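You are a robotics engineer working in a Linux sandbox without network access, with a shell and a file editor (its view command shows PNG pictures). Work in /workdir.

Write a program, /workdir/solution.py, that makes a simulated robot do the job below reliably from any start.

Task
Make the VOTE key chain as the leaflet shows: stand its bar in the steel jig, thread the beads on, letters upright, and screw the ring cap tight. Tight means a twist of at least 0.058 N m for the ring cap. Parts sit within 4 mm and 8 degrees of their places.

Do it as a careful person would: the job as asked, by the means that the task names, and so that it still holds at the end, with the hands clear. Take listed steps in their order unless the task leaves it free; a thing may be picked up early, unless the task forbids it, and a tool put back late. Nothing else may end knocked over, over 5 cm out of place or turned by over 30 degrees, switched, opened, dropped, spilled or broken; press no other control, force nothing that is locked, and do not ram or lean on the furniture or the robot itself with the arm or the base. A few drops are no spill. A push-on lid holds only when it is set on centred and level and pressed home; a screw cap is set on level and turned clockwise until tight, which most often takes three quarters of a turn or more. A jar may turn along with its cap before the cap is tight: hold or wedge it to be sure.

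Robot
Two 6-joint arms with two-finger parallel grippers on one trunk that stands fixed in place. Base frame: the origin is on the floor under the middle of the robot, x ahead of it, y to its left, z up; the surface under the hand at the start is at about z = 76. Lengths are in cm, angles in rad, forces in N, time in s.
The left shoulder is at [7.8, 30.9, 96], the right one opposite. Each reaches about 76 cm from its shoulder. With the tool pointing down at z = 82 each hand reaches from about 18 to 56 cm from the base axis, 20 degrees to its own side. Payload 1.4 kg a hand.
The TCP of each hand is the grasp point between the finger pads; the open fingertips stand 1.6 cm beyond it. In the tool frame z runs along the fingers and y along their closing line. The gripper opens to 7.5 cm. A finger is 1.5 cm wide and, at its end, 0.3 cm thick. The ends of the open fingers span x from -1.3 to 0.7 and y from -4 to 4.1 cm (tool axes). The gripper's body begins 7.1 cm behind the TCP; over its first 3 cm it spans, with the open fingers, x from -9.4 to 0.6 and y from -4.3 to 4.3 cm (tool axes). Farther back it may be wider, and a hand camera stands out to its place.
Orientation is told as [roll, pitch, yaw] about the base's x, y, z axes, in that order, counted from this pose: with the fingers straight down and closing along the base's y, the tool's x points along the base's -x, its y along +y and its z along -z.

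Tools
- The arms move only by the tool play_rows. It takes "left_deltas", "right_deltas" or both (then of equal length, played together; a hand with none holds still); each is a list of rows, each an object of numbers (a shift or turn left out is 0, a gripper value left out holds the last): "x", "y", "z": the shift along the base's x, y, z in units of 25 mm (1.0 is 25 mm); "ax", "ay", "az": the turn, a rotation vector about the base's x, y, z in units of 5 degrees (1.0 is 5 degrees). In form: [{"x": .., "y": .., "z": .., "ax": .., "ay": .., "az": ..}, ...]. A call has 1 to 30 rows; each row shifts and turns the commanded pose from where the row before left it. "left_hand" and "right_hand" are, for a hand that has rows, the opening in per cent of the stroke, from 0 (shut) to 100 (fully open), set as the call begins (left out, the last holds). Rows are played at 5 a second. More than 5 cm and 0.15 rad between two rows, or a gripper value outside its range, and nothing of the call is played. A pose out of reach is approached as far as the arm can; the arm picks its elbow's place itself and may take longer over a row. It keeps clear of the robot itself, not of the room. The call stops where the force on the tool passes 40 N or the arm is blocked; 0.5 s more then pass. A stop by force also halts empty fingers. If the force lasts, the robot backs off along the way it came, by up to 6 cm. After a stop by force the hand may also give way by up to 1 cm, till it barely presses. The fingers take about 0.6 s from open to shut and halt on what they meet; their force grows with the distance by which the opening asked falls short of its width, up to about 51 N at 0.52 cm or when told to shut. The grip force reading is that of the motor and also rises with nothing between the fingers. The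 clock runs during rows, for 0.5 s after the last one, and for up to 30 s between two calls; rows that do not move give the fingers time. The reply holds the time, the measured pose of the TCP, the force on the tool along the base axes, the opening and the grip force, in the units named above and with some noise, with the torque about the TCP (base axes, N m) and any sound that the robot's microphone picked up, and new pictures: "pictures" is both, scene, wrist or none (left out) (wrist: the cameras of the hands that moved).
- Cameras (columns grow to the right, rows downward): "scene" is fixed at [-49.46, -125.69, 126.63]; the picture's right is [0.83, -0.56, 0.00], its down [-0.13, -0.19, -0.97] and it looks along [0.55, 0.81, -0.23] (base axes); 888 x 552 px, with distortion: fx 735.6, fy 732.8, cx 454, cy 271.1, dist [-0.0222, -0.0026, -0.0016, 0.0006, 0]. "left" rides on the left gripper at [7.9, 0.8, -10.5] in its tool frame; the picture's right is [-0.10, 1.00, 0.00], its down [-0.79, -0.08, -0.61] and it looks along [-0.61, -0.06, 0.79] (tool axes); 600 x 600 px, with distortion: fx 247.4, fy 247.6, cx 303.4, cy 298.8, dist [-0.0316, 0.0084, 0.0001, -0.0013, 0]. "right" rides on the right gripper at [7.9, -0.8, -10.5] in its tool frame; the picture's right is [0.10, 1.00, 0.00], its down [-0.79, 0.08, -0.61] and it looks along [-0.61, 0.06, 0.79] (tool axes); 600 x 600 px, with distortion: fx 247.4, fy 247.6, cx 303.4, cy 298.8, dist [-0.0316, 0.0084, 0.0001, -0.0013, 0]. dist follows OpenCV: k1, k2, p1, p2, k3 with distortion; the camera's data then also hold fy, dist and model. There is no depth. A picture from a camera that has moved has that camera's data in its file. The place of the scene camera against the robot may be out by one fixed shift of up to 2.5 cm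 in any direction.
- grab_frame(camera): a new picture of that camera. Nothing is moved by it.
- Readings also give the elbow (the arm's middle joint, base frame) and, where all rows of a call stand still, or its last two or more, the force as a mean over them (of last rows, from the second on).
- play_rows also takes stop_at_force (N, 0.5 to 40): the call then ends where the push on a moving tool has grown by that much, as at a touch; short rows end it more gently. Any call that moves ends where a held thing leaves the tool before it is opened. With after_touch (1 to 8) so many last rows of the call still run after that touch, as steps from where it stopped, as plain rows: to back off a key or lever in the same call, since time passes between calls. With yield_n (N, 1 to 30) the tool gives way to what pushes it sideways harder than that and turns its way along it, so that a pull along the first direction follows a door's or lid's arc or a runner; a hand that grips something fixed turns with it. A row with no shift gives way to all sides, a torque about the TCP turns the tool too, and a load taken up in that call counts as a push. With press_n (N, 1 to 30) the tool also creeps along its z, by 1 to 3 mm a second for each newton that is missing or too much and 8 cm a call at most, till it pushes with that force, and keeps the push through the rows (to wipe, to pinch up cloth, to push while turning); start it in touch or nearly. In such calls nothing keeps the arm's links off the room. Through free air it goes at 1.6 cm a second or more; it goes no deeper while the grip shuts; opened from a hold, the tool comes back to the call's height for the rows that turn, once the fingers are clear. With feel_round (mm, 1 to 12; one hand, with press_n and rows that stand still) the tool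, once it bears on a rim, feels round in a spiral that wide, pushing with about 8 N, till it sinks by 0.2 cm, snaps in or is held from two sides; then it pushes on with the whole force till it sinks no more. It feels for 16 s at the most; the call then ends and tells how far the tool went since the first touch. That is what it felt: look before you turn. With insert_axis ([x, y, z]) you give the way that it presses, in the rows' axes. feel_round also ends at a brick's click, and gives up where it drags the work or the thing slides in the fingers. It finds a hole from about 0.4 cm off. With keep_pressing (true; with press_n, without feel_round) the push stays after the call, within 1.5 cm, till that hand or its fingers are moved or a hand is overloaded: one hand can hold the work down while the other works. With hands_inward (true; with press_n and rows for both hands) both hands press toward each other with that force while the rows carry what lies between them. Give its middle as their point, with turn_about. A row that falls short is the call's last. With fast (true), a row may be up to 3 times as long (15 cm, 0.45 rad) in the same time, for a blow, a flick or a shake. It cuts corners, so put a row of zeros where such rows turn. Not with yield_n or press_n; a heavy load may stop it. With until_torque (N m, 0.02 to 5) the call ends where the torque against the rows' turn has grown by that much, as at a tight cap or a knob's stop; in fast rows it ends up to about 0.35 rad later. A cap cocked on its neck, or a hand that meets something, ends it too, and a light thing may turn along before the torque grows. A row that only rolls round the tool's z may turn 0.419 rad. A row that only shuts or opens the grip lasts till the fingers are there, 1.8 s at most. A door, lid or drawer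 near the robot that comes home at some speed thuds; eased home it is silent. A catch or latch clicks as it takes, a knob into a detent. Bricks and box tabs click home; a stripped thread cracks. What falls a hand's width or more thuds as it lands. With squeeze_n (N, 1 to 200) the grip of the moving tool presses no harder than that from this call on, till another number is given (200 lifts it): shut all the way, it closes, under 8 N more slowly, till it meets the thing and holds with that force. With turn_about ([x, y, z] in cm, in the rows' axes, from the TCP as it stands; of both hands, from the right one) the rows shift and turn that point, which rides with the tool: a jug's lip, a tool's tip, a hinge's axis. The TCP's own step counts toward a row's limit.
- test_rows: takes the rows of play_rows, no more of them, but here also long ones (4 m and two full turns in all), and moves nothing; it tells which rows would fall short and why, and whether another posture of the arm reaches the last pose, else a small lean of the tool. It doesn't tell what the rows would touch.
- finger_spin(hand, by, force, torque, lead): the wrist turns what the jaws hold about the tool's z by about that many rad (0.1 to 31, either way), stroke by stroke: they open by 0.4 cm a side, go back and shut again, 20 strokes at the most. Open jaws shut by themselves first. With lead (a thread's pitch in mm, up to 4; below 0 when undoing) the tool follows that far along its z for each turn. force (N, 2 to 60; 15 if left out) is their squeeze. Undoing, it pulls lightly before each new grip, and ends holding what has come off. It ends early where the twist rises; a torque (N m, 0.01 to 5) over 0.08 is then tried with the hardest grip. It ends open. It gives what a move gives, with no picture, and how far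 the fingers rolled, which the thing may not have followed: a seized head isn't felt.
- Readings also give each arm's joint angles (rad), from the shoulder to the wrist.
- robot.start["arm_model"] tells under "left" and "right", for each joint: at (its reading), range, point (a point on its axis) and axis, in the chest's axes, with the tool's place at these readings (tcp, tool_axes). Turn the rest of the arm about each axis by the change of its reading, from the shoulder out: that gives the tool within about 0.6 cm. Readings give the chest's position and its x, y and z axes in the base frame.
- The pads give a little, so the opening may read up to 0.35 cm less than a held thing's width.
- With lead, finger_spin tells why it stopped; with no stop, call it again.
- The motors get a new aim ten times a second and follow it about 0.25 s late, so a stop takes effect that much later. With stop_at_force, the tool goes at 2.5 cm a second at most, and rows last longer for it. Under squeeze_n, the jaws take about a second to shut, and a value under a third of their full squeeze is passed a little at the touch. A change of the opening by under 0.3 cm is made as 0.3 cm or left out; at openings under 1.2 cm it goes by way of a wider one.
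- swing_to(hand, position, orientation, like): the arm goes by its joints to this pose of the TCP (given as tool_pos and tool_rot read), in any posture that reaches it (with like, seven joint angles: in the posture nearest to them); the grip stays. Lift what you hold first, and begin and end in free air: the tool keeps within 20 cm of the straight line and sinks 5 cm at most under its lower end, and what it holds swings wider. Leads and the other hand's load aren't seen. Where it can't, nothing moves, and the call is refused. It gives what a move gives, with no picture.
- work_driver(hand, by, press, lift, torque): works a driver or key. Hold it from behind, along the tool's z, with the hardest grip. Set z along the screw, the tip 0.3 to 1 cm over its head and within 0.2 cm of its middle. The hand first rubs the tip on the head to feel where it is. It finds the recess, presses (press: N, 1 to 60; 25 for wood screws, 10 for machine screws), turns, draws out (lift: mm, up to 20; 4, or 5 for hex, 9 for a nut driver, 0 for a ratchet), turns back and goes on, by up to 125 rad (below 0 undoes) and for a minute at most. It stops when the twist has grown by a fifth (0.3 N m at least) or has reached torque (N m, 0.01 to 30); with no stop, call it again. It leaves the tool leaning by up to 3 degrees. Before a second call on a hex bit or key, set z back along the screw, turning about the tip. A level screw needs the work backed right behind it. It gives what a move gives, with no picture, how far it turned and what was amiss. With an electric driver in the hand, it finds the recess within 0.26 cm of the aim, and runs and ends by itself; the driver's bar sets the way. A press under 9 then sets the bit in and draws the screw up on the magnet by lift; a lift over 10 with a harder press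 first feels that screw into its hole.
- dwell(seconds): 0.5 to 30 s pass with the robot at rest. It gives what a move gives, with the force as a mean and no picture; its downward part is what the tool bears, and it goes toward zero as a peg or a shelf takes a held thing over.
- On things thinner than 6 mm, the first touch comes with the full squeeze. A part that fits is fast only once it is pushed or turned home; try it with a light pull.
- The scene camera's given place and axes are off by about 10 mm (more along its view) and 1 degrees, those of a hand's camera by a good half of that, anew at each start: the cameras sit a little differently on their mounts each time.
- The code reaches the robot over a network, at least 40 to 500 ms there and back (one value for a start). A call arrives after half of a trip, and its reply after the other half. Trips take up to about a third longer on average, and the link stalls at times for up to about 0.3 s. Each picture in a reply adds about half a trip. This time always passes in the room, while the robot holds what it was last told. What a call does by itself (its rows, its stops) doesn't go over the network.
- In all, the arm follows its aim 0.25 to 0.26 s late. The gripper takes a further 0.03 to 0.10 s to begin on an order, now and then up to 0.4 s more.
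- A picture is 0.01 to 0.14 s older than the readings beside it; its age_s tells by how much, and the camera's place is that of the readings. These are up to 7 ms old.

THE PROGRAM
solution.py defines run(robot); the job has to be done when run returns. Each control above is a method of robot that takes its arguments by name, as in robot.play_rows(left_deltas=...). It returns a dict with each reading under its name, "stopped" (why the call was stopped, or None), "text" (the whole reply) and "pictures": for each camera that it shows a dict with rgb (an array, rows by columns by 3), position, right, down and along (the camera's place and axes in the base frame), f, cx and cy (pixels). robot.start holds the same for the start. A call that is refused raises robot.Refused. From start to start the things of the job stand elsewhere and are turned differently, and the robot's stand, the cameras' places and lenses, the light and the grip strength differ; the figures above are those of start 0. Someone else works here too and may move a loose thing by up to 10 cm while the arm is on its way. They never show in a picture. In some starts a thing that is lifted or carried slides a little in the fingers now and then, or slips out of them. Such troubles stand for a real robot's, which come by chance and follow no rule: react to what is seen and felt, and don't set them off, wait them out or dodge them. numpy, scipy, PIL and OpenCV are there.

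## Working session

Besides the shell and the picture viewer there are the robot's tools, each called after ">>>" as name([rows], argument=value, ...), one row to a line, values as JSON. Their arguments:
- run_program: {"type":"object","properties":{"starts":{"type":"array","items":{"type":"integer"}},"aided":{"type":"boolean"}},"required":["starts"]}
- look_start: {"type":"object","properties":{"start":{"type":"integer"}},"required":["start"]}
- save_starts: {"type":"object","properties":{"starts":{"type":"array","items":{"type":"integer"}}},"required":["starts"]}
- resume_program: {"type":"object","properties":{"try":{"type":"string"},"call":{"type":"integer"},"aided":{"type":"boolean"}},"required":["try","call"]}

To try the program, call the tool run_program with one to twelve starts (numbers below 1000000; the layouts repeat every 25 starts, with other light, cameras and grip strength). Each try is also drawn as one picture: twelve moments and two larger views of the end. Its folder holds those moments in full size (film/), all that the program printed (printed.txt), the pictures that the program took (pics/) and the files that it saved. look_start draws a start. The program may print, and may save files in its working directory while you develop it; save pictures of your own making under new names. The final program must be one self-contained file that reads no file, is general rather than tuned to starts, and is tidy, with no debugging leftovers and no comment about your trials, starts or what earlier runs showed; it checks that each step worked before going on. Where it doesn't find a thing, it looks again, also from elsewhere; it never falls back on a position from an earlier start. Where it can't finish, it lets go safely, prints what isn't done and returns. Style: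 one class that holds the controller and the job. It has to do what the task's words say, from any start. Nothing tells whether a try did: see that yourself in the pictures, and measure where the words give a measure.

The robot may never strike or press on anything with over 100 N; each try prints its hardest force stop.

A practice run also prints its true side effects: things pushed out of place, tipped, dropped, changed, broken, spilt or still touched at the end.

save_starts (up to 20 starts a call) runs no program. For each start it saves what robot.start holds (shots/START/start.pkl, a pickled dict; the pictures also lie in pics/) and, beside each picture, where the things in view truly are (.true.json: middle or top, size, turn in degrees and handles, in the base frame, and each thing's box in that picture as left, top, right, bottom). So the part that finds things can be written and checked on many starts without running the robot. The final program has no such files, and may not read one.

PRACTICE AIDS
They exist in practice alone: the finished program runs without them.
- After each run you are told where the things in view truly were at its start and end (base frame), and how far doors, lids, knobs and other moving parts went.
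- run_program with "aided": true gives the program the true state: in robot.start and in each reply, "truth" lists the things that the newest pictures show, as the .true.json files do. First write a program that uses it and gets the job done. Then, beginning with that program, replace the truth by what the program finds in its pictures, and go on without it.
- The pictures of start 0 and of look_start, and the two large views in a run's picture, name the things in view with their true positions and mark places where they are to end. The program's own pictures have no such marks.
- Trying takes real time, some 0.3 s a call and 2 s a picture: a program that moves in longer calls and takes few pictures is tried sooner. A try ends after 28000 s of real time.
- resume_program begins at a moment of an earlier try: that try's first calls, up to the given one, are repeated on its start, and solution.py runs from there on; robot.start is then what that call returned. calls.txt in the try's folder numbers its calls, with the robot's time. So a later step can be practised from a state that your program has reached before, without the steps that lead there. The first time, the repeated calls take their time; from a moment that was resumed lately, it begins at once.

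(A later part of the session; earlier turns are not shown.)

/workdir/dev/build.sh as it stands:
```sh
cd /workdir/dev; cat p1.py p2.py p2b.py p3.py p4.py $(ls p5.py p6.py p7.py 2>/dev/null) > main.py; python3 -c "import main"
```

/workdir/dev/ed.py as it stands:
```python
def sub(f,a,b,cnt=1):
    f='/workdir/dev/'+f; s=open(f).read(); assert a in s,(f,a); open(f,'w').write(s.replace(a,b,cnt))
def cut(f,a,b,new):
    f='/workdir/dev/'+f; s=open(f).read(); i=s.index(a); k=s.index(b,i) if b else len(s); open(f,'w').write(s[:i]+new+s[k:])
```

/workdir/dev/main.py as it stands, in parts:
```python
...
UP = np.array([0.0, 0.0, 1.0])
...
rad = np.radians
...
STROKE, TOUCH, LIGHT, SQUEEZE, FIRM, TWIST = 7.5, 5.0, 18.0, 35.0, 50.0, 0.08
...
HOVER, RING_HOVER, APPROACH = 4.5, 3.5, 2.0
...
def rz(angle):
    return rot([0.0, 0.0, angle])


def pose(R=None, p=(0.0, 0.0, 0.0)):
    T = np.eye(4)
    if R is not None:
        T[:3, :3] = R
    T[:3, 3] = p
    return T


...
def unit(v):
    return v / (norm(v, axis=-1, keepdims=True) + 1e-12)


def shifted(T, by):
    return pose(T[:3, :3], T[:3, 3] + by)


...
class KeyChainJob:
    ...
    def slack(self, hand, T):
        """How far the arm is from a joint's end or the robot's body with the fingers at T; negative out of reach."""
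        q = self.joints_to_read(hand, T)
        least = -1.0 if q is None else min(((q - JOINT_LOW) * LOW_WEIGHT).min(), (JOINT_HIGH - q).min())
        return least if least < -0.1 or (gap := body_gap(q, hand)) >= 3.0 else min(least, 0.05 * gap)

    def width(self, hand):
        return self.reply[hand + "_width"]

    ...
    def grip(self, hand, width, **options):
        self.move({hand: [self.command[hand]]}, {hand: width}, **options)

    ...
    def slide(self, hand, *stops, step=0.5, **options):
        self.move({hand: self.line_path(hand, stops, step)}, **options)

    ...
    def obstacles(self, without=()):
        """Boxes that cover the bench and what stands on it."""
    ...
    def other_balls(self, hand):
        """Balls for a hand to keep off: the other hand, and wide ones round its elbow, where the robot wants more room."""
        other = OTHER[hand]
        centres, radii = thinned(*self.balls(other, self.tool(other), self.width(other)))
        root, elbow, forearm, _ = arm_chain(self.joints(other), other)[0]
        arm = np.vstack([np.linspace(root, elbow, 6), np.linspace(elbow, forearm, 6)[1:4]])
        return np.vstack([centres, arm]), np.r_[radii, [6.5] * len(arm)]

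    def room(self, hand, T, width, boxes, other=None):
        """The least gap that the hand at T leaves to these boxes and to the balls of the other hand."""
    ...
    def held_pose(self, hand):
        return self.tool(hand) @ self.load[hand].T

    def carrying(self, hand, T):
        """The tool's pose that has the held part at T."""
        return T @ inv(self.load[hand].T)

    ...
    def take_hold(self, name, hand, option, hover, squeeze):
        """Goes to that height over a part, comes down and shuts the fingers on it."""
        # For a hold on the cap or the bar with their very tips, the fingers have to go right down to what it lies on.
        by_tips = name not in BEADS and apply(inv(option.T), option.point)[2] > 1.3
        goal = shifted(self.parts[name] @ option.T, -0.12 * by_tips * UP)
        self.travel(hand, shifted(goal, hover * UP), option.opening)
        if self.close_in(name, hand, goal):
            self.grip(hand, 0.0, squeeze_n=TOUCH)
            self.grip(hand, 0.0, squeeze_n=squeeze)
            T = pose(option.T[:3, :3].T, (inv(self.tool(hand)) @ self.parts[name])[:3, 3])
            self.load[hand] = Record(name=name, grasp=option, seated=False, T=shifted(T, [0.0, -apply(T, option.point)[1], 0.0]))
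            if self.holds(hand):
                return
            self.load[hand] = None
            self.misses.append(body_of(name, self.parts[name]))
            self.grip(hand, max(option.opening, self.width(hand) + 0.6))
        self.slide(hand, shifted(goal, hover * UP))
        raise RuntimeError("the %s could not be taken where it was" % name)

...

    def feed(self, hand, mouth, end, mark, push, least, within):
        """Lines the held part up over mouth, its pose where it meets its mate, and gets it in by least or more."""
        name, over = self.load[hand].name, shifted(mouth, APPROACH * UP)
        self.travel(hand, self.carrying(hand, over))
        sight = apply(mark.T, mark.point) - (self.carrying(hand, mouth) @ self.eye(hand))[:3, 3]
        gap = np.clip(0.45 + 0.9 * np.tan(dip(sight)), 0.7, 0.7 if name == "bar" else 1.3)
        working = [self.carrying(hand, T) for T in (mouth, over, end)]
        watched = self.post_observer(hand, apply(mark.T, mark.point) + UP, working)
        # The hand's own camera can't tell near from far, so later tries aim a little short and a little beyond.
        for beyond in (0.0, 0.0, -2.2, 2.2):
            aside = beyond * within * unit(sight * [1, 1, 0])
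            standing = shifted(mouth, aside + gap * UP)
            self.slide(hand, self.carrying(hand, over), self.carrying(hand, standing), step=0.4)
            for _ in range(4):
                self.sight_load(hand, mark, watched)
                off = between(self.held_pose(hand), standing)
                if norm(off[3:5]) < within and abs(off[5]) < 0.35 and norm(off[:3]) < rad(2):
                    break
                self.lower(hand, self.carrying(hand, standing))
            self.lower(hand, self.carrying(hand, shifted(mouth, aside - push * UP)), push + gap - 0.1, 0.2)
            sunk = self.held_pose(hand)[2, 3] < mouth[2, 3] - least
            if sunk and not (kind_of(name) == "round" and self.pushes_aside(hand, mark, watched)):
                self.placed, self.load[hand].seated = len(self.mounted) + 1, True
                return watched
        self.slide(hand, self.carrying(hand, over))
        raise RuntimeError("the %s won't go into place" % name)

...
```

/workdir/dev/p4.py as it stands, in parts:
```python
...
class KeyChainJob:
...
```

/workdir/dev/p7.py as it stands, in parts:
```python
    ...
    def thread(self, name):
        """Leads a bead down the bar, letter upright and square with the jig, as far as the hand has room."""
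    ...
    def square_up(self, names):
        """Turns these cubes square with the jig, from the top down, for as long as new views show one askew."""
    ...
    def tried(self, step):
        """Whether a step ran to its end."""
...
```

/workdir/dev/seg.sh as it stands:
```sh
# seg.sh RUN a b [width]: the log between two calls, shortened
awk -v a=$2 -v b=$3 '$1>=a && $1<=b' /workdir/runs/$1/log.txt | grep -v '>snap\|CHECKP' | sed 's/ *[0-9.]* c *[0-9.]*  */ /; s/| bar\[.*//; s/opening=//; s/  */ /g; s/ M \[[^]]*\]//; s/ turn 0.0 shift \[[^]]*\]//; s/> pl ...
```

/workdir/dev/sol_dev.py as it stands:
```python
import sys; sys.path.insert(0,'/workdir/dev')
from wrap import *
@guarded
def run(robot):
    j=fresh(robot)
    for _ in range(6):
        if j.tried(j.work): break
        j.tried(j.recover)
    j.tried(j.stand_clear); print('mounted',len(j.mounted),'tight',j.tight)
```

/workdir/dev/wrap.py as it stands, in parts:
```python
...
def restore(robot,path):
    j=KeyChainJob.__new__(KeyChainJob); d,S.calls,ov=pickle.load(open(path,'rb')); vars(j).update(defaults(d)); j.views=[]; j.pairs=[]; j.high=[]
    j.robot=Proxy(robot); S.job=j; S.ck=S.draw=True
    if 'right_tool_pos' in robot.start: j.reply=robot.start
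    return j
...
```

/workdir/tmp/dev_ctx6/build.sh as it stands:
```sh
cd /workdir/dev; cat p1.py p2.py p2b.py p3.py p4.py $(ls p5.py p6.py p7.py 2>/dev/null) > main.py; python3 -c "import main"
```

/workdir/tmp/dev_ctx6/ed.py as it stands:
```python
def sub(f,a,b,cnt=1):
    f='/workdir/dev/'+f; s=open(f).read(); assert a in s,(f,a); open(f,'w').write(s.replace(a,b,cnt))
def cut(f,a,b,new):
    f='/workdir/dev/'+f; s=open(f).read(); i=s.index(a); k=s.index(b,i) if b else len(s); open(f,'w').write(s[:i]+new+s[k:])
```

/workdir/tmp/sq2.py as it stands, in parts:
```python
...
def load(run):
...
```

```bash
cd /workdir; cat > dev/e28.py <<'E'
from ed import *
sub('p6.py','''            self.grip(hand, 0.0, squeeze_n=TOUCH)
''','''            # On a thin thing the first touch comes with the full squeeze, so there the fingers first stop just short.
            self.grip(hand, 0.65 * (option.width < 0.6), squeeze_n=TOUCH)
''')
sub('p7.py','''    def feed(self, hand, mouth''','''    def sidesteps(self, hand, mouth):
        """The pose mouth and, as far as the held part and the hand's room allow, that pose turned a little either way."""
        def has_room(T):
            gap = self.room(hand, T, self.width(hand), self.obstacles()[:5], self.other_balls(hand))
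            return gap > 0.3 and min(self.slack(hand, T), self.slack(hand, shifted(T, APPROACH * UP))) > 0.03

        turned = [pose(rz(rad(turn)) @ mouth[:3, :3], mouth[:3, 3]) for turn in (9, -9) if self.load[hand].name != "bar"]
        return [mouth] + [T for T in turned if has_room(self.carrying(hand, T))]

    def feed(self, hand, mouth''')
cut('p7.py','''        # The hand's own camera can't tell near from far''','''            for _ in range(4):
                self.sight_load''','''        # The hand's own camera can't tell near from far, and an edge in the background may mislead it,
        # so later tries look from a little aside and aim a little short and a little beyond.
        for beyond, mouth in zip((0.0, 0.0, -2.2, 2.2), itertools.cycle(self.sidesteps(hand, mouth))):
            aside, over = beyond * within * unit(sight * [1, 1, 0]), shifted(mouth, APPROACH * UP)
            standing = shifted(mouth, aside + gap * UP)
            clear = self.carrying(hand, pose(self.held_pose(hand)[:3, :3], over[:3, 3]))
            self.slide(hand, clear, self.carrying(hand, over), self.carrying(hand, standing), step=0.4)
''')
E
PYTHONPATH=/workdir/dev python3 dev/e28.py && bash dev/build.sh && sed -n '/    def feed/,/    def seat/p' dev/main.py
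```

```text
    def feed(self, hand, mouth, end, mark, push, least, within):
        """Lines the held part up over mouth, its pose where it meets its mate, and gets it in by least or more."""
        name, over = self.load[hand].name, shifted(mouth, APPROACH * UP)
        self.travel(hand, self.carrying(hand, over))
        sight = apply(mark.T, mark.point) - (self.carrying(hand, mouth) @ self.eye(hand))[:3, 3]
        gap = np.clip(0.45 + 0.9 * np.tan(dip(sight)), 0.7, 0.7 if name == "bar" else 1.3)
        working = [self.carrying(hand, T) for T in (mouth, over, end)]
        watched = self.post_observer(hand, apply(mark.T, mark.point) + UP, working)
        # The hand's own camera can't tell near from far, and an edge in the background may mislead it,
        # so later tries look from a little aside and aim a little short and a little beyond.
        for beyond, mouth in zip((0.0, 0.0, -2.2, 2.2), itertools.cycle(self.sidesteps(hand, mouth))):
            aside, over = beyond * within * unit(sight * [1, 1, 0]), shifted(mouth, APPROACH * UP)
            standing = shifted(mouth, aside + gap * UP)
            clear = self.carrying(hand, pose(self.held_pose(hand)[:3, :3], over[:3, 3]))
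            self.slide(hand, clear, self.carrying(hand, over), self.carrying(hand, standing), step=0.4)
            for _ in range(4):
                self.sight_load(hand, mark, watched)
                off = between(self.held_pose(hand), standing)
                if norm(off[3:5]) < within and abs(off[5]) < 0.35 and norm(off[:3]) < rad(2):
                    break
                self.lower(hand, self.carrying(hand, standing))
            self.lower(hand, self.carrying(hand, shifted(mouth, aside - push * UP)), push + gap - 0.1, 0.2)
            sunk = self.held_pose(hand)[2, 3] < mouth[2, 3] - least
            if sunk and not (kind_of(name) == "round" and self.pushes_aside(hand, mark, watched)):
                self.placed, self.load[hand].seated = len(self.mounted) + 1, True
                return watched
        self.slide(hand, self.carrying(hand, over))
        raise RuntimeError("the %s won't go into place" % name)

    def seat(self, name, T):
```

```bash
cd /workdir; cat > dev/e28b.py <<'E'
from ed import *
sub('p7.py','''            clear = self.carrying(hand, pose(self.held_pose(hand)[:3, :3], over[:3, 3]))
            self.slide(hand, clear, self.carrying''','''            self.slide(hand, self.carrying''')
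E
PYTHONPATH=/workdir/dev python3 dev/e28b.py && bash dev/build.sh; ls runs/048_start116 | grep ck_
cat > solution.py <<'E'
import sys; sys.path.insert(0,'/workdir/dev')
from wrap import *
@guarded
def run(robot):
    j=restore(robot,'/workdir/runs/048_start116/ck_thread2_258.pkl')
    j.tried(lambda: j.thread('E')); j.tried(lambda: j.square_up(['E'])); print(j.mounted,j.placed)
E
```

```text
ck_stand_bar1_87.pkl
ck_survey0_64.pkl
ck_survey1_234.pkl
ck_survey2_449.pkl
ck_survey6_1017.pkl
ck_survey6_739.pkl
ck_survey6_878.pkl
ck_thread2_258.pkl
ck_thread3_488.pkl
ck_thread4_519.pkl
ck_thread5_550.pkl
ck_thread6_585.pkl
```

>>> resume_program(try="048_start116", call=258, aided=true)

```text
start 116: the program ran to its end; ended at 699 s after 34 calls; force stops 0; side effects: kc bead r1 on the floor; picture: runs/054_start116/film.png
truly, at the start (base frame, cm): beading jig middle [45.9, -17.9, 77.1], turned -61.0 degrees; key chain bar middle [48.6, -3.8, 83.2], turned -90.0 degrees; round bead middle [40.9, 19.5, 76.7], turned -114.0 degrees; gold e bead middle [40.4, -7.6, 76.8], turned -157.0 degrees; red t bead middle [43.4, 15.8, 77.6], turned -85.0 degrees; silver o bead middle [47.6, 12.8, 77.6], turned 36.0 degrees; blue v bead middle [40.2, 6.2, 77.3], turned 58.0 degrees; round bead middle [41.1, 1.2, 77.5], turned -50.0 degrees; ring cap middle [50.8, 1.5, 77.0], turned -57.0 degrees; bead board middle [46.0, 6.0, 77.0], turned -90.0 degrees; key chain leaflet middle [61.0, -5.0, 90.5], turned -90.0 degrees; kitchen scale tare button middle [65.9, 26.5, 77.9], slid to -0.0 (shut 0.0, open 0.2)
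truly, at the end (base frame, cm): beading jig middle [45.9, -17.9, 77.1], turned -61.0 degrees; key chain bar middle [45.9, -17.9, 83.2], turned -61.0 degrees; round bead middle [46.0, -17.9, 79.9], turned 174.0 degrees; gold e bead middle [45.9, -17.9, 81.4], turned -147.0 degrees; red t bead middle [43.4, 15.7, 77.6], turned -85.0 degrees; silver o bead middle [47.6, 12.8, 77.6], turned 36.0 degrees; blue v bead middle [40.2, 6.2, 77.3], turned 58.0 degrees; ring cap middle [50.8, 1.4, 77.0], turned -56.0 degrees; key chain leaflet middle [61.0, -5.0, 90.5], turned -90.0 degrees; bead board middle [46.1, 5.8, 77.0], turned -90.0 degrees; charm mould middle [74.5, -18.0, 76.4], turned -90.0 degrees; charm mould left edge middle [74.5, -11.8, 76.2], turned to 0.0 degrees (shut 0.0, open 80.0); charm mould right edge middle [74.5, -24.3, 76.2], turned to -0.0 degrees (shut 0.0, open 80.0); round flag charm middle [77.2, -13.8, 76.5], turned -90.0 degrees; letter mould right edge middle [74.4, -1.8, 76.5], turned to 0.0 degrees (shut 0.0, open 80.0); white resin blank middle [77.3, -21.8, 76.5], turned -90.0 degrees
truly, parts that move: kitchen scale tare button slides from 0 (shut) to 2 (open) mm: -0 at the start, -0 to -0 on the way, -0 at the end; letter mould right edge turns from 0 (shut) to 80 (open) degrees: 0 at the start, 0 to 0 on the way, 0 at the end; letter mould left edge turns from 0 (shut) to 80 (open) degrees: 0 at the start, 0 to 0 on the way, 0 at the end; charm mould right edge turns from 0 (shut) to 80 (open) degrees: -0 at the start, -0 to -0 on the way, -0 at the end; charm mould left edge turns from 0 (shut) to 80 (open) degrees: 0 at the start, 0 to 0 on the way, 0 at the end
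['bar', 'first round', 'E'] 3
calls 292 t 698 cpu 6
```

```bash
cd /workdir; bash dev/seg.sh 054_start116 274 292 150 | grep -v 'fit ov\|see_load\|sight_load' | cut -c1-120; cp dev/sol_dev.py solution.py
```

```text
 274 r 4 p [ 45.02 -18.16 92.62] tr [2 1 0] F [0.1 0.4 1. ] w 1.65 32.5 
 275 truth E[ 45.6 -18. 91.1] y-148.0 t1 err[ 1.4 -1.2 1.7] dyaw0 tilt0 
 276 truth E[ 45.6 -18. 91.1] y-148.0 t1 err[ 0.4 -1.5 0.4] dyaw0 tilt0 
 277 r 6 p [ 45.27 -18.04 92.82] tr [ 1 1 -1] F [-0.3 1. 1. ] w 1.65 33.0 
 278 truth E[ 45.9 -17.9 91.3] y-148.0 t1 err[-0.2 -1. 0.4] dyaw0 tilt0 
 279 truth E[ 45.9 -17.9 91.3] y-148.0 t1 err[ 0.2 -1.8 -0.1] dyaw0 tilt0 
 280 r 11 p [ 45.17 -18.11 90.92] tr [ 2 2 -1] F [ 1.6 -0.1 2.1] w 1.65 32.3 
 281 r 20 {'stop_at_force': 20.0} p [ 45.29 -17.98 83.32] tr [ 1 1 -2] F [ 0.6 -0.2 2.3] w 1.65 33.2 
 281 leave right True
 281 let_go right [[ 44.76 -18.41 81.45] z[0. 0. 1.]]
 282 r 1 {'right_hand': 34.67} p [ 45.24 -17.94 83.22] tr [ 2 1 -1] F [-1.1 -0.3 0.5] w 2.65 0.0 
 282 withdraw right
 283 r 9 p [ 41.79 -20.13 83.13] tr [2 1 1] F [ 3.4 1.5 -1.1] w 2.65 0.0 
 285 check_seated E ({hand=right},{hand=left})
 285 TRUTH jig[ 45.9 -17.9 77.1] y-61.0 t0 err[ 0.2 -1.2 0. ] dyaw1 tilt0 
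 285 square_up (E)
 285 park right
 286 r 10 p [ 31.32 -41.59 97.19] tr [-1 -2 0] F [ 0.3 -1. -1.8] w 2.65 0.1 
 287 l 20 p [ 45.89 -19.67 87.89] tr [ 0 -1 -2] F [-3.3 5.7 1.1] w 7.5 0.1 
 289 l 22 p [ 45.64 -16.34 85.23] tr [0 0 3] F [ 1.4 -0.2 -0.8] w 7.5 0.1 
 291 r 12 p [ 43.19 -23.22 90.19] tr [3 4 0] F [-3.5 0.7 0.5] w 2.65 0.0 
 292 TRUTH jig[ 45.9 -17.9 77.1] y-61.0 t0 err[ 0.2 -1.2 0. ] dyaw1 tilt0 
```

```bash
cd /workdir; cat > solution.py <<'E'
import sys; sys.path.insert(0,'/workdir/dev')
from wrap import *
@guarded
def run(robot):
    j=restore(robot,'/workdir/runs/048_start116/ck_thread2_258.pkl')
    f=KeyChainJob.sidesteps
    def g(self,hand,mouth):
        r=f(self,hand,mouth); print('sidesteps',len(r)); return r[::-1] if len(self.mounted)%2 else r[1:]+r[:1]
    KeyChainJob.sidesteps=g
    for n in 'ETOV': j.tried(lambda: j.thread(n))
    j.tried(j.set_cap); print(j.mounted,j.placed)
E
```

```text
(no output)
```

>>> resume_program(try="048_start116", call=258, aided=true)

```text
start 116: the program ran to its end; ended at 920 s after 160 calls; force stops 0; side effects: kc bead r1 on the floor; picture: runs/055_start116/film.png
truly, at the start (base frame, cm): beading jig middle [45.9, -17.9, 77.1], turned -61.0 degrees; key chain bar middle [48.6, -3.8, 83.2], turned -90.0 degrees; round bead middle [40.9, 19.5, 76.7], turned -114.0 degrees; gold e bead middle [40.4, -7.6, 76.8], turned -157.0 degrees; red t bead middle [43.4, 15.8, 77.6], turned -85.0 degrees; silver o bead middle [47.6, 12.8, 77.6], turned 36.0 degrees; blue v bead middle [40.2, 6.2, 77.3], turned 58.0 degrees; round bead middle [41.1, 1.2, 77.5], turned -50.0 degrees; ring cap middle [50.8, 1.5, 77.0], turned -57.0 degrees; bead board middle [46.0, 6.0, 77.0], turned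 -90.0 degrees; key chain leaflet middle [61.0, -5.0, 90.5], turned -90.0 degrees; kitchen scale tare button middle [65.9, 26.5, 77.9], slid to -0.0 (shut 0.0, open 0.2)
truly, at the end (base frame, cm): beading jig middle [45.9, -17.9, 77.1], turned -61.0 degrees; key chain bar middle [45.9, -17.9, 83.2], turned -61.0 degrees; round bead middle [45.9, -17.9, 79.9], turned 173.0 degrees; gold e bead middle [45.9, -17.9, 81.4], turned -146.0 degrees; red t bead middle [45.9, -17.9, 83.1], turned -148.0 degrees; silver o bead middle [45.9, -17.9, 84.8], turned 23.0 degrees; blue v bead middle [45.9, -17.8, 86.5], turned 32.0 degrees; ring cap middle [45.9, -17.9, 91.2], turned 73.0 degrees; key chain leaflet middle [61.0, -5.0, 90.5], turned -90.0 degrees; bead board middle [46.1, 5.9, 77.0], turned -90.0 degrees; letter mould right edge middle [74.4, -1.8, 76.5], turned to 0.0 degrees (shut 0.0, open 80.0); letter mould middle [74.5, 5.0, 76.5], turned -90.0 degrees; coaster mould middle [70.0, -43.5, 76.8], turned -90.0 degrees; letter mould left edge middle [74.3, 11.6, 76.5], turned to 0.0 degrees (shut 0.0, open 80.0)
truly, parts that move: kitchen scale tare button slides from 0 (shut) to 2 (open) mm: -0 at the start, -0 to -0 on the way, -0 at the end; letter mould right edge turns from 0 (shut) to 80 (open) degrees: 0 at the start, 0 to 0 on the way, 0 at the end; letter mould left edge turns from 0 (shut) to 80 (open) degrees: 0 at the start, 0 to 0 on the way, 0 at the end; charm mould right edge turns from 0 (shut) to 80 (open) degrees: -0 at the start, -0 to -0 on the way, -0 at the end
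sidesteps 3
sidesteps 3
sidesteps 3
sidesteps 3
sidesteps 3
['bar', 'first round', 'E', 'T', 'O', 'V', 'last round', 'cap'] 8
calls 418 t 919 cpu 25
```

```bash
cd /workdir; awk '/thread O/,/thread V/' runs/055_start116/log.txt | grep -v '>snap\|fit ov\|see_load\|sight_load\|confirm' | sed 's/ *[0-9.]* c *[0-9.]*  */ /; s/| bar\[.*//; s/  */ /g; s/ M \[[^]]*\]//' | cut -c1-200 | tail -32
```

```text
 320 truth O[47.6 12.8 77.6] y36.0 t0 err[0.4 0.3 0.5] dyaw-2 tilt0 
 321 > play r 7 p [46.59 12.95 79.38] tr [ 2 1 -3] F [-0.4 1.1 1.5] w 2.96 0.1 
 322 truth O[47.6 12.8 77.6] y36.0 t0 err[0.4 0.3 0.5] dyaw-2 tilt0 
 322 = close_in True
 323 > play r 1 {'squeeze_n': 5.0, 'right_hand': 0.0} p [46.67 12.98 79.33] tr [ 1 0 -2] F [-0.6 0.1 0.8] w 1.68 6.6 
 324 > play r 1 {'squeeze_n': 35.0, 'right_hand': 0.0} p [46.7 12.96 79.34] tr [ 1 1 -3] F [0.6 1.6 1.6] w 1.67 32.9 
 325 > play r 7 p [46.69 12.9 81.91] tr [1 1 2] F [-0.8 -1.9 -1.8] w 1.67 32.6 
 326 truth O[47.7 12.7 80.1] y35.0 t0 err[-0.3 0.8 1.9] dyaw-0 tilt0 
 326 = fetch (right,[[ 44.76 -18.41 85.1 ] z[ 0. -0. 1.]])
 326 feed right [[ 44.76 -18.41 90.45] z[ 0. -0. 1.]] [[ 44.76 -18.41 85.1 ] z[ 0. -0. 1.]] {} 1.10 0.60 0.14
 327 > play r 13 p [ 45.26 -18.34 93.9 ] tr [-1 0 -1] F [ 3.2 -0.2 -0.2] w 1.67 32.6 
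 327 post_observer right [ 44.76 -18.41 90.6 ] ([[ 44.2 -18.77 91.34] z[ 0.51 0.33 -0.79]],[[ 44.2 -18.77 93.34] z[ 0.51 0.33 -0.79]],[[ 44.2 -18.77 85.99] z[ 0.51 0.33 -0.79]])
 328 > play l 21 p [44. -8.67 96.95] tr [ 1 -2 -1] F [0. 0.2 1.9] w 7.5 0.0 
 328 sidesteps right [[ 44.76 -18.41 90.45] z[ 0. -0. 1.]]
 328 = sidesteps ([[ 44.76 -18.41 90.45] z[ 0. -0. 1.]],[[ 44.76 -18.41 90.45] z[ 0. -0. 1.]],[[ 44.76 -18.41 90.45] z[ 0. -0. 1.]])
 329 > play r 5 p [ 44.98 -18.47 92.78] tr [ 1 2 -2] F [-0.3 0.9 0.9] w 1.67 33.0 
 330 truth O[ 45.6 -18.1 91.4] y42.0 t0 err[ 1.9 -0.8 0.4] dyaw-1 tilt0 
 331 truth O[ 45.6 -18.1 91.4] y42.0 t0 err[ 0.8 -0.1 -1. ] dyaw-1 tilt0 
 332 > play r 6 p [ 45.21 -18.44 92.71] tr [ 1 2 -1] F [-3.9 -0.3 1. ] w 1.67 33.3 
 333 truth O[ 45.9 -18.1 91.3] y42.0 t0 err[ 0.1 0.3 -0.5] dyaw-1 tilt0 
 334 truth O[ 45.9 -18.1 91.3] y42.0 t0 err[ 0.4 -0.1 -0.9] dyaw-1 tilt0 
 335 > play r 11 p [ 45.21 -18.35 91.1 ] tr [ 1 2 -4] F [-0.3 0.2 1. ] w 1.67 32.5 
 336 > play r 11 {'stop_at_force': 20.0} p [ 45.19 -18.13 86.66] tr [ 0 1 -2] F [ 1.8 -0.8 0.9] w 1.67 32.8 
 336 leave right True
 336 let_go right [[ 44.76 -18.41 84.85] z[0. 0. 1.]]
 337 > play r 1 {'right_hand': 34.67} p [ 45.19 -18.11 86.56] tr [ 0 1 -1] F [-1.3 -1.6 0. ] w 2.65 0.1 
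 337 withdraw right
 338 > play r 9 p [ 41.77 -20.27 86.52] tr [ 1 1 -1] F [ 2.4 1.6 -0.6] w 2.65 0.0 
 340 check_seated O ({hand=right},{hand=left})
 340 CHECKPOINT thread5_340 call 340
 340 TRUTH jig[ 45.9 -17.9 77.1] y-61.0 t0 err[ 0.2 -1.2 0. ] dyaw1 tilt0 
 340 thread V
```

```bash
cd /workdir; cat > tmp/yo.py <<'E'
import sys,pickle,glob,numpy as np
sys.path.insert(0,'/workdir/dev'); from main import *
run=sys.argv[1]; last=None
for f in sorted(glob.glob('/workdir/runs/%s/v0*.pkl'%run)):
    d=pickle.load(open(f,'rb')); Y={t['name']:t for t in d['truth']}
    row=[(Y[n].get('yaw'),Y[n]['centre'][2]) if n in Y else None for n in('gold e bead','red t bead','silver o bead','blue v bead')]
    if row!=last: print(f[-8:-4],row); last=row
E
./py tmp/yo.py 055_start116 | tail -22
```

```text
0261 [(-157.0, 76.8), (-85.0, 77.6), (36.0, 77.6), (58.0, 77.3)]
0271 [(-157.0, 79.7), (-85.0, 77.6), (36.0, 77.6), (58.0, 77.3)]
0275 [(-138.0, 91.2), (-85.0, 77.6), (36.0, 77.6), (58.0, 77.3)]
0278 [(-138.0, 91.3), (-85.0, 77.6), (36.0, 77.6), (58.0, 77.3)]
0284 [(-145.0, 81.4), (-85.0, 77.6), (36.0, 77.6), (58.0, 77.3)]
0298 [(-145.0, 81.4), (-86.0, 80.1), (36.0, 77.6), (58.0, 77.3)]
0302 [(-145.0, 81.4), (-156.0, 91.5), (36.0, 77.6), (58.0, 77.3)]
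0305 [(-145.0, 81.4), (-156.0, 91.1), (36.0, 77.6), (58.0, 77.3)]
0314 [(-146.0, 81.4), (-148.0, 83.1), (36.0, 77.6), (58.0, 77.3)]
0326 [(-146.0, 81.4), (-148.0, 83.1), (35.0, 80.1), (58.0, 77.3)]
0330 [(-146.0, 81.4), (-148.0, 83.1), (42.0, 91.4), (58.0, 77.3)]
0333 [(-146.0, 81.4), (-148.0, 83.1), (42.0, 91.3), (58.0, 77.3)]
0339 [(-145.0, 81.4), (-148.0, 83.1), (33.0, 84.8), (58.0, 77.3)]
0355 [(-145.0, 81.4), (-148.0, 83.1), (33.0, 84.8), (59.0, 80.0)]
0359 [(-145.0, 81.4), (-148.0, 83.1), (33.0, 84.8), (24.0, 91.8)]
0365 [(-145.0, 81.4), (-148.0, 83.1), (24.0, 84.8), (32.0, 86.5)]
0417 [(-146.0, 81.4), (-148.0, 83.1), (23.0, 84.8), (32.0, 86.5)]
```

```bash
cd /workdir; cp dev/sol_dev.py solution.py; cp dev/main.py dev/old/main_056.py
```

```text
(no output)
```

>>> run_program(starts=[122,123,124,125,133,137,144,146], aided=true)

```text
start 122: the program ran to its end; ended at 1109 s after 528 calls; force stops 0; side effects: none; picture: runs/056_start122/film.png
truly, at the start (base frame, cm): beading jig middle [50.0, -24.3, 77.1], turned 140.0 degrees; key chain bar middle [53.6, -8.8, 83.2], turned -90.0 degrees; round bead middle [57.1, -4.7, 76.8], turned -52.0 degrees; gold e bead middle [52.3, 8.0, 77.6], turned 35.0 degrees; red t bead middle [48.4, 10.8, 77.6], turned -85.0 degrees; silver o bead middle [58.0, 8.4, 76.8], turned 75.0 degrees; blue v bead middle [44.6, -1.9, 76.8], turned -11.0 degrees; round bead middle [49.4, 14.7, 76.7], turned -132.0 degrees; ring cap middle [52.4, -3.7, 77.3], turned -153.0 degrees; stir stick middle [53.4, 53.2, 76.1], turned -94.0 degrees; bead board middle [51.0, 1.0, 77.0], turned -90.0 degrees; stir stick middle [56.6, 54.0, 76.1], turned -89.0 degrees; key chain leaflet middle [66.0, -10.0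, 90.5], turned -90.0 degrees; stir stick middle [59.8, 53.2, 76.1], turned -92.0 degrees; stir stick middle [63.0, 54.0, 76.1], turned -87.0 degrees
truly, at the end (base frame, cm): beading jig middle [50.0, -24.3, 77.1], turned 140.0 degrees; key chain bar middle [50.0, -24.3, 83.2], turned -42.0 degrees; round bead middle [50.0, -24.3, 88.1], turned 34.0 degrees; gold e bead middle [50.0, -24.3, 81.4], turned 51.0 degrees; red t bead middle [50.0, -24.3, 83.1], turned -38.0 degrees; silver o bead middle [50.0, -24.3, 84.8], turned -40.0 degrees; blue v bead middle [50.0, -24.3, 86.5], turned 48.0 degrees; round bead middle [50.0, -24.3, 79.9], turned -172.0 degrees; ring cap middle [50.0, -24.3, 90.9], turned 122.0 degrees
truly, parts that move: kitchen scale tare button slides from 0 (shut) to 2 (open) mm: -0 at the start, -0 to -0 on the way, -0 at the end; charm mould right edge turns from 0 (shut) to 80 (open) degrees: -0 at the start, -0 to -0 on the way, -0 at the end; letter mould left edge turns from 0 (shut) to 80 (open) degrees: 0 at the start, 0 to 0 on the way, 0 at the end
mounted 8 tight True
calls 528 t 1109 cpu 174

start 123: the program ran to its end; ended at 1258 s after 574 calls; force stops 0; side effects: none; picture: runs/056_start123/film.png
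truly, at the start (base frame, cm): beading jig middle [48.7, -14.9, 77.1], turned -13.0 degrees; key chain bar middle [53.6, 1.2, 83.2], turned -90.0 degrees; round bead middle [50.9, 24.5, 76.7], turned 111.0 degrees; gold e bead middle [53.7, 11.3, 77.6], turned -150.0 degrees; red t bead middle [48.4, 20.8, 77.6], turned -85.0 degrees; silver o bead middle [56.6, 24.9, 76.8], turned -112.0 degrees; blue v bead middle [48.4, 14.4, 77.6], turned -96.0 degrees; round bead middle [44.5, -2.4, 76.7], turned -66.0 degrees; ring cap middle [44.4, 21.0, 76.5], turned 7.0 degrees; silver key clip middle [50.5, -71.1, 76.2], turned -90.0 degrees; stir stick middle [53.4, 63.2, 76.1], turned -94.0 degrees; brass key clip middle [49.5, -75.6, 76.2], turned -90.0 degrees; stir stick middle [56.6, 64.0, 76.1], turned -89.0 degrees
truly, at the end (base frame, cm): beading jig middle [48.7, -14.9, 77.1], turned -13.0 degrees; key chain bar middle [48.7, -14.9, 83.2], turned -104.0 degrees; round bead middle [48.7, -14.9, 79.9], turned -49.0 degrees; gold e bead middle [48.7, -14.9, 81.4], turned -103.0 degrees; red t bead middle [48.7, -14.9, 83.1], turned -11.0 degrees; silver o bead middle [48.7, -14.9, 84.8], turned 169.0 degrees; blue v bead middle [48.7, -14.9, 86.5], turned -101.0 degrees; round bead middle [48.7, -14.9, 88.1], turned 12.0 degrees; ring cap middle [48.7, -14.9, 90.9], turned 17.0 degrees; stir stick middle [53.4, 63.2, 76.1], turned -94.0 degrees; stir stick middle [56.6, 64.0, 76.1], turned -89.0 degrees; silver key clip middle [50.5, -71.1, 76.2], turned -90.0 degrees; stir stick middle [59.8, 63.2, 76.1], turned -92.0 degrees; bead board middle [51.0, 11.0, 77.0], turned -90.0 degrees; brass key clip middle [49.5, -75.6, 76.2], turned -90.0 degrees; stir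 stick middle [63.0, 64.0, 76.1], turned -87.0 degrees
truly, parts that move: kitchen scale tare button slides from 0 (shut) to 2 (open) mm: -0 at the start, -0 to -0 on the way, -0 at the end; charm mould right edge turns from 0 (shut) to 80 (open) degrees: -0 at the start, -0 to -0 on the way, -0 at the end; letter mould left edge turns from 0 (shut) to 80 (open) degrees: 0 at the start, 0 to 0 on the way, 0 at the end; letter mould right edge turns from 0 (shut) to 80 (open) degrees: 0 at the start, 0 to 0 on the way, 0 at the end; charm mould left edge turns from 0 (shut) to 80 (open) degrees: 0 at the start, 0 to 0 on the way, 0 at the end
mounted 8 tight True
calls 574 t 1257 cpu 210

start 124: the program ran to its end; ended at 1366 s after 691 calls; force stops 0; side effects: none; picture: runs/056_start124/film.png
truly, at the start (base frame, cm): beading jig middle [49.6, -20.5, 77.1], turned 109.0 degrees; key chain bar middle [53.6, -8.8, 83.2], turned -90.0 degrees; round bead middle [44.9, 8.8, 76.7], turned -56.0 degrees; gold e bead middle [44.9, -5.0, 76.8], turned -164.0 degrees; red t bead middle [44.5, 13.9, 76.8], turned 141.0 degrees; silver o bead middle [54.0, 15.8, 76.8], turned 96.0 degrees; blue v bead middle [44.7, -0.5, 76.8], turned -128.0 degrees; round bead middle [48.2, -10.5, 77.5], turned 60.0 degrees; ring cap middle [54.0, -3.6, 77.4], turned -179.0 degrees; bead board middle [51.0, 1.0, 77.0], turned -90.0 degrees; stir stick middle [53.4, 53.2, 76.1], turned -94.0 degrees; key chain leaflet middle [66.0, -10.0, 90.5], turned -90.0 degrees; stir stick middle [56.6, 54.0, 76.1], turned -89.0 degrees; stir stick middle [59.8, 53.2, 76.1], turned -92.0 degrees; stir stick middle [63.0, 54.0, 76.1], turned -87.0 degrees
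truly, at the end (base frame, cm): beading jig middle [46.7, -28.1, 77.1], turned 116.0 degrees; key chain bar middle [46.7, -28.1, 83.2], turned -66.0 degrees; round bead middle [46.7, -28.1, 79.9], turned -24.0 degrees; gold e bead middle [46.6, -28.0, 81.4], turned -152.0 degrees; red t bead middle [46.7, -28.1, 83.1], turned 118.0 degrees; silver o bead middle [46.6, -28.1, 84.8], turned 118.0 degrees; blue v bead middle [46.6, -28.1, 86.5], turned -152.0 degrees; round bead middle [46.6, -28.1, 88.1], turned 51.0 degrees; ring cap middle [46.7, -28.1, 90.9], turned 116.0 degrees
truly, parts that move: kitchen scale tare button slides from 0 (shut) to 2 (open) mm: -0 at the start, -0 to -0 on the way, -0 at the end; charm mould right edge turns from 0 (shut) to 80 (open) degrees: -0 at the start, -0 to -0 on the way, -0 at the end; letter mould left edge turns from 0 (shut) to 80 (open) degrees: 0 at the start, 0 to 0 on the way, 0 at the end; charm mould left edge turns from 0 (shut) to 80 (open) degrees: 0 at the start, 0 to 0 on the way, 0 at the end; letter mould right edge turns from 0 (shut) to 80 (open) degrees: 0 at the start, 0 to 0 on the way, 0 at the end
Trouble: the jig is not to be seen.
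Trouble: a move was cut short: stopped in row 7 (right hand): the held thing left the tool; the commanded pose is now the measured one.
mounted 8 tight True
calls 691 t 1366 cpu 260

start 125: the program ran to its end; ended at 863 s after 429 calls; force stops 0; side effects: none; picture: runs/056_start125/film.png
truly, at the start (base frame, cm): beading jig middle [38.4, -24.1, 77.1], turned 35.0 degrees; key chain bar middle [43.6, -8.8, 83.2], turned -90.0 degrees; round bead middle [34.6, 6.6, 76.7], turned 167.0 degrees; gold e bead middle [39.9, 14.9, 76.8], turned -82.0 degrees; red t bead middle [38.4, 10.8, 77.6], turned -85.0 degrees; silver o bead middle [44.8, 7.3, 77.6], turned -11.0 degrees; blue v bead middle [38.4, 4.4, 77.6], turned -96.0 degrees; round bead middle [34.6, -4.6, 76.7], turned 80.0 degrees; ring cap middle [47.3, -7.9, 76.6], turned -14.0 degrees; bead board middle [41.0, 1.0, 77.0], turned -90.0 degrees; key chain leaflet middle [56.0, -10.0, 90.5], turned -90.0 degrees; kitchen scale tare button middle [60.9, 21.5, 77.9], slid to -0.0 (shut 0.0, open 0.2); charm mould middle [69.5, -23.0, 76.4], turned -90.0 degrees; charm mould right edge middle [69.5, -29.3, 76.2], turned to -0.0 degrees (shut 0.0, open 80.0); charm mould left edge middle [69.5, -16.8, 76.2], turned to 0.0 degrees (shut 0.0, open 80.0); white resin blank middle [72.3, -26.8, 76.5], turned -90.0 degrees
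truly, at the end (base frame, cm): beading jig middle [38.4, -24.1, 77.1], turned 35.0 degrees; key chain bar middle [38.4, -24.1, 83.2], turned -147.0 degrees; round bead middle [38.4, -24.1, 79.9], turned -162.0 degrees; gold e bead middle [38.5, -24.1, 81.4], turned -144.0 degrees; red t bead middle [38.4, -24.1, 83.1], turned -54.0 degrees; silver o bead middle [38.4, -24.1, 84.8], turned -55.0 degrees; blue v bead middle [38.4, -24.1, 86.5], turned -145.0 degrees; round bead middle [38.4, -24.1, 88.1], turned 126.0 degrees; ring cap middle [38.4, -24.1, 90.9], turned -6.0 degrees; mixing cup middle [65.0, 45.0, 80.3], turned -90.0 degrees; coaster mould middle [65.0, -48.5, 76.8], turned -90.0 degrees; green silicone cup middle [64.0, 60.0, 78.8], turned -90.0 degrees; key chain leaflet middle [56.0, -10.0, 90.5], turned -90.0 degrees; silver key clip middle [40.5, -81.1, 76.2], turned -90.0 degrees
truly, parts that move: kitchen scale tare button slides from 0 (shut) to 2 (open) mm: -0 at the start, -0 to -0 on the way, -0 at the end; charm mould right edge turns from 0 (shut) to 80 (open) degrees: -0 at the start, -0 to -0 on the way, -0 at the end; charm mould left edge turns from 0 (shut) to 80 (open) degrees: 0 at the start, 0 to 0 on the way, 0 at the end; letter mould left edge turns from 0 (shut) to 80 (open) degrees: 0 at the start, 0 to 0 on the way, 0 at the end; letter mould right edge turns from 0 (shut) to 80 (open) degrees: 0 at the start, 0 to 0 on the way, 0 at the end
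mounted 8 tight True
calls 429 t 862 cpu 160

start 133: the program ran to its end; ended at 1172 s after 649 calls; force stops 0; side effects: none; picture: runs/056_start133/film.png
truly, at the start (base frame, cm): beading jig middle [45.4, -7.4, 77.1], turned 2.0 degrees; key chain bar middle [48.6, 1.2, 83.2], turned -90.0 degrees; round bead middle [37.4, 18.2, 76.8], turned 131.0 degrees; gold e bead middle [46.1, 6.0, 77.6], turned 170.0 degrees; red t bead middle [49.8, 24.8, 76.8], turned 66.0 degrees; silver o bead middle [53.7, 19.4, 76.8], turned -92.0 degrees; blue v bead middle [40.1, 14.7, 77.3], turned 144.0 degrees; round bead middle [37.0, 8.0, 76.7], turned -140.0 degrees; ring cap middle [47.9, 16.0, 77.3], turned -59.0 degrees; bead board middle [46.0, 11.0, 77.0], turned -90.0 degrees; key chain leaflet middle [60.1, -7.0, 90.5], turned -91.0 degrees; kitchen scale tare button middle [65.9, 31.5, 77.9], slid to -0.0 (shut 0.0, open 0.2)
truly, at the end (base frame, cm): beading jig middle [45.4, -7.4, 77.1], turned 2.0 degrees; key chain bar middle [45.4, -7.4, 83.2], turned -90.0 degrees; round bead middle [45.4, -7.4, 79.9], turned 34.0 degrees; gold e bead middle [45.4, -7.4, 81.4], turned -89.0 degrees; red t bead middle [45.4, -7.5, 83.1], turned 91.0 degrees; silver o bead middle [45.4, -7.5, 84.8], turned -179.0 degrees; blue v bead middle [45.4, -7.4, 86.5], turned 92.0 degrees; round bead middle [45.5, -7.4, 88.1], turned 165.0 degrees; ring cap middle [45.4, -7.4, 90.9], turned -34.0 degrees; stir stick middle [48.4, 63.2, 76.1], turned -94.0 degrees; stir stick middle [51.6, 64.0, 76.1], turned -89.0 degrees; silver key clip middle [45.5, -71.1, 76.2], turned -90.0 degrees; stir stick middle [54.8, 63.2, 76.1], turned -92.0 degrees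; bead board middle [46.0, 10.9, 77.0], turned -90.0 degrees; stir stick middle [58.0, 64.0, 76.1], turned -87.0 degrees; kitchen scale tare button middle [65.9, 31.5, 77.9], slid to -0.0 (shut 0.0, open 0.2)
truly, parts that move: kitchen scale tare button slides from 0 (shut) to 2 (open) mm: -0 at the start, -0 to -0 on the way, -0 at the end; charm mould right edge turns from 0 (shut) to 80 (open) degrees: -0 at the start, -0 to -0 on the way, -0 at the end; letter mould left edge turns from 0 (shut) to 80 (open) degrees: 0 at the start, 0 to 0 on the way, 0 at the end; letter mould right edge turns from 0 (shut) to 80 (open) degrees: 0 at the start, 0 to 0 on the way, 0 at the end; charm mould left edge turns from 0 (shut) to 80 (open) degrees: 0 at the start, 0 to 0 on the way, 0 at the end
mounted 8 tight True
calls 649 t 1172 cpu 197

start 137: the program ran to its end; ended at 1216 s after 665 calls; force stops 0; side effects: none; picture: runs/056_start137/film.png
truly, at the start (base frame, cm): beading jig middle [45.2, -28.7, 77.1], turned 100.0 degrees; key chain bar middle [48.6, -13.8, 83.2], turned -90.0 degrees; round bead middle [47.9, -6.0, 77.5], turned -104.0 degrees; gold e bead middle [39.2, -15.8, 76.8], turned -62.0 degrees; red t bead middle [40.8, 9.8, 76.8], turned -148.0 degrees; silver o bead middle [49.4, 8.3, 77.6], turned 157.0 degrees; blue v bead middle [43.4, -0.6, 77.6], turned -96.0 degrees; round bead middle [39.5, -7.8, 76.7], turned -179.0 degrees; ring cap middle [45.3, -12.2, 77.3], turned -62.0 degrees; bead board middle [46.0, -4.0, 77.0], turned -90.0 degrees; key chain leaflet middle [60.6, -15.5, 90.5], turned -90.0 degrees
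truly, at the end (base frame, cm): beading jig middle [45.2, -28.7, 77.1], turned 100.0 degrees; key chain bar middle [45.2, -28.7, 83.2], turned -83.0 degrees; round bead middle [45.2, -28.7, 88.1], turned -65.0 degrees; gold e bead middle [45.2, -28.7, 81.4], turned 99.0 degrees; red t bead middle [45.2, -28.7, 83.1], turned 96.0 degrees; silver o bead middle [45.2, -28.7, 84.8], turned 100.0 degrees; blue v bead middle [45.2, -28.7, 86.5], turned -172.0 degrees; round bead middle [45.2, -28.8, 79.9], turned -155.0 degrees; ring cap middle [45.2, -28.7, 90.9], turned 68.0 degrees; stir stick middle [48.4, 48.2, 76.1], turned -94.0 degrees; stir stick middle [51.6, 49.0, 76.1], turned -89.0 degrees; stir stick middle [54.8, 48.2, 76.1], turned -92.0 degrees; stir stick middle [58.0, 49.0, 76.1], turned -87.0 degrees; key chain leaflet middle [60.6, -15.5, 90.5], turned -90.0 degrees; mixing cup middle [70.0, 40.0, 80.3], turned -90.0 degrees
truly, parts that move: kitchen scale tare button slides from 0 (shut) to 2 (open) mm: -0 at the start, -0 to -0 on the way, -0 at the end; charm mould right edge turns from 0 (shut) to 80 (open) degrees: -0 at the start, -0 to -0 on the way, -0 at the end; letter mould left edge turns from 0 (shut) to 80 (open) degrees: 0 at the start, 0 to 0 on the way, 0 at the end; charm mould left edge turns from 0 (shut) to 80 (open) degrees: 0 at the start, 0 to 0 on the way, 0 at the end
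Trouble: a move was cut short: stopped in row 1 (left hand): the held thing left the tool; the commanded pose is now the measured one.
mounted 8 tight True
calls 665 t 1216 cpu 222

start 144: the program ran to its end; ended at 999 s after 511 calls; force stops 0; side effects: none; picture: runs/056_start144/film.png
truly, at the start (base frame, cm): beading jig middle [42.5, -15.0, 77.1], turned -90.0 degrees; key chain bar middle [43.6, -3.8, 83.2], turned -90.0 degrees; round bead middle [35.9, 19.9, 76.7], turned 126.0 degrees; gold e bead middle [43.6, 3.0, 77.6], turned -102.0 degrees; red t bead middle [34.6, 13.7, 76.8], turned -32.0 degrees; silver o bead middle [42.1, 19.5, 76.8], turned -90.0 degrees; blue v bead middle [38.4, 9.4, 77.6], turned -96.0 degrees; round bead middle [45.0, 10.8, 77.5], turned 75.0 degrees; ring cap middle [36.5, 3.4, 77.1], turned 90.0 degrees; bead board middle [41.0, 6.0, 77.0], turned -90.0 degrees; key chain leaflet middle [55.1, -6.1, 90.5], turned -90.0 degrees; kitchen scale tare button middle [60.9, 26.5, 77.9], slid to -0.0 (shut 0.0, open 0.2); charm mould left edge middle [69.5, -11.8, 76.2], turned to 0.0 degrees (shut 0.0, open 80.0); charm mould middle [69.5, -18.0, 76.4], turned -90.0 degrees; letter mould right edge middle [69.4, -1.8, 76.5], turned to 0.0 degrees (shut 0.0, open 80.0)
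truly, at the end (base frame, cm): beading jig middle [42.5, -15.0, 77.1], turned -90.0 degrees; key chain bar middle [42.5, -15.0, 83.2], turned -92.0 degrees; round bead middle [42.5, -15.0, 88.1], turned 166.0 degrees; gold e bead middle [42.5, -15.0, 81.4], turned 2.0 degrees; red t bead middle [42.5, -15.0, 83.1], turned 1.0 degrees; silver o bead middle [42.5, -15.0, 84.8], turned -89.0 degrees; blue v bead middle [42.5, -15.0, 86.5], turned 1.0 degrees; round bead middle [42.6, -15.0, 79.9], turned 140.0 degrees; ring cap middle [42.5, -15.0, 90.9], turned -9.0 degrees; stir stick middle [43.4, 58.2, 76.1], turned -94.0 degrees; stir stick middle [46.6, 59.0, 76.1], turned -89.0 degrees; stir stick middle [49.8, 58.2, 76.1], turned -92.0 degrees; stir stick middle [53.0, 59.0, 76.1], turned -87.0 degrees; coaster mould middle [65.0, -43.5, 76.8], turned -90.0 degrees; silver key clip middle [40.5, -76.1, 76.2], turned -90.0 degrees; mixing cup middle [65.0, 50.0, 80.3], turned -90.0 degrees
truly, parts that move: kitchen scale tare button slides from 0 (shut) to 2 (open) mm: -0 at the start, -0 to -0 on the way, -0 at the end; charm mould left edge turns from 0 (shut) to 80 (open) degrees: 0 at the start, 0 to 0 on the way, 0 at the end; letter mould right edge turns from 0 (shut) to 80 (open) degrees: 0 at the start, 0 to 0 on the way, 0 at the end; charm mould right edge turns from 0 (shut) to 80 (open) degrees: -0 at the start, -0 to -0 on the way, -0 at the end; letter mould left edge turns from 0 (shut) to 80 (open) degrees: 0 at the start, 0 to 0 on the way, 0 at the end
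Trouble: the last round could not be taken where it was.
mounted 8 tight True
calls 511 t 998 cpu 201

start 146: the program ran to its end; ended at 1135 s after 563 calls; force stops 0; side effects: none; picture: runs/056_start146/film.png
truly, at the start (base frame, cm): beading jig middle [52.5, -25.0, 77.1], turned -90.0 degrees; key chain bar middle [53.6, -13.8, 83.2], turned -90.0 degrees; round bead middle [54.5, -8.9, 77.5], turned 150.0 degrees; gold e bead middle [44.6, -5.2, 76.8], turned -69.0 degrees; red t bead middle [49.0, 9.2, 77.3], turned 128.0 degrees; silver o bead middle [55.7, 3.0, 77.6], turned -30.0 degrees; blue v bead middle [55.3, 10.8, 76.8], turned -108.0 degrees; round bead middle [50.4, -6.5, 77.5], turned 95.0 degrees; ring cap middle [51.5, 4.5, 77.3], turned -94.0 degrees; bead board middle [51.0, -4.0, 77.0], turned -90.0 degrees; key chain leaflet middle [65.3, -12.8, 90.5], turned -90.0 degrees
truly, at the end (base frame, cm): beading jig middle [52.5, -25.0, 77.1], turned -90.0 degrees; key chain bar middle [52.5, -25.0, 83.2], turned 1.0 degrees; round bead middle [52.4, -25.1, 88.1], turned 124.0 degrees; gold e bead middle [52.5, -25.0, 81.4], turned -89.0 degrees; red t bead middle [52.5, -25.0, 83.1], turned 91.0 degrees; silver o bead middle [52.5, -25.0, 84.8], turned -89.0 degrees; blue v bead middle [52.5, -25.0, 86.5], turned -179.0 degrees; round bead middle [52.5, -25.1, 79.9], turned 147.0 degrees; ring cap middle [52.5, -25.0, 90.9], turned 94.0 degrees; stir stick middle [53.4, 48.2, 76.1], turned -94.0 degrees; stir stick middle [56.6, 49.0, 76.1], turned -89.0 degrees; stir stick middle [59.8, 48.2, 76.1], turned -92.0 degrees; stir stick middle [63.0, 49.0, 76.1], turned -87.0 degrees; key chain leaflet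 middle [65.3, -12.8, 90.5], turned -90.0 degrees
truly, parts that move: kitchen scale tare button slides from 0 (shut) to 2 (open) mm: -0 at the start, -0 to -0 on the way, -0 at the end; charm mould right edge turns from 0 (shut) to 80 (open) degrees: -0 at the start, -0 to -0 on the way, -0 at the end; letter mould left edge turns from 0 (shut) to 80 (open) degrees: 0 at the start, 0 to 0 on the way, 0 at the end; charm mould left edge turns from 0 (shut) to 80 (open) degrees: 0 at the start, 0 to 0 on the way, 0 at the end
mounted 8 tight True
calls 563 t 1135 cpu 170
```

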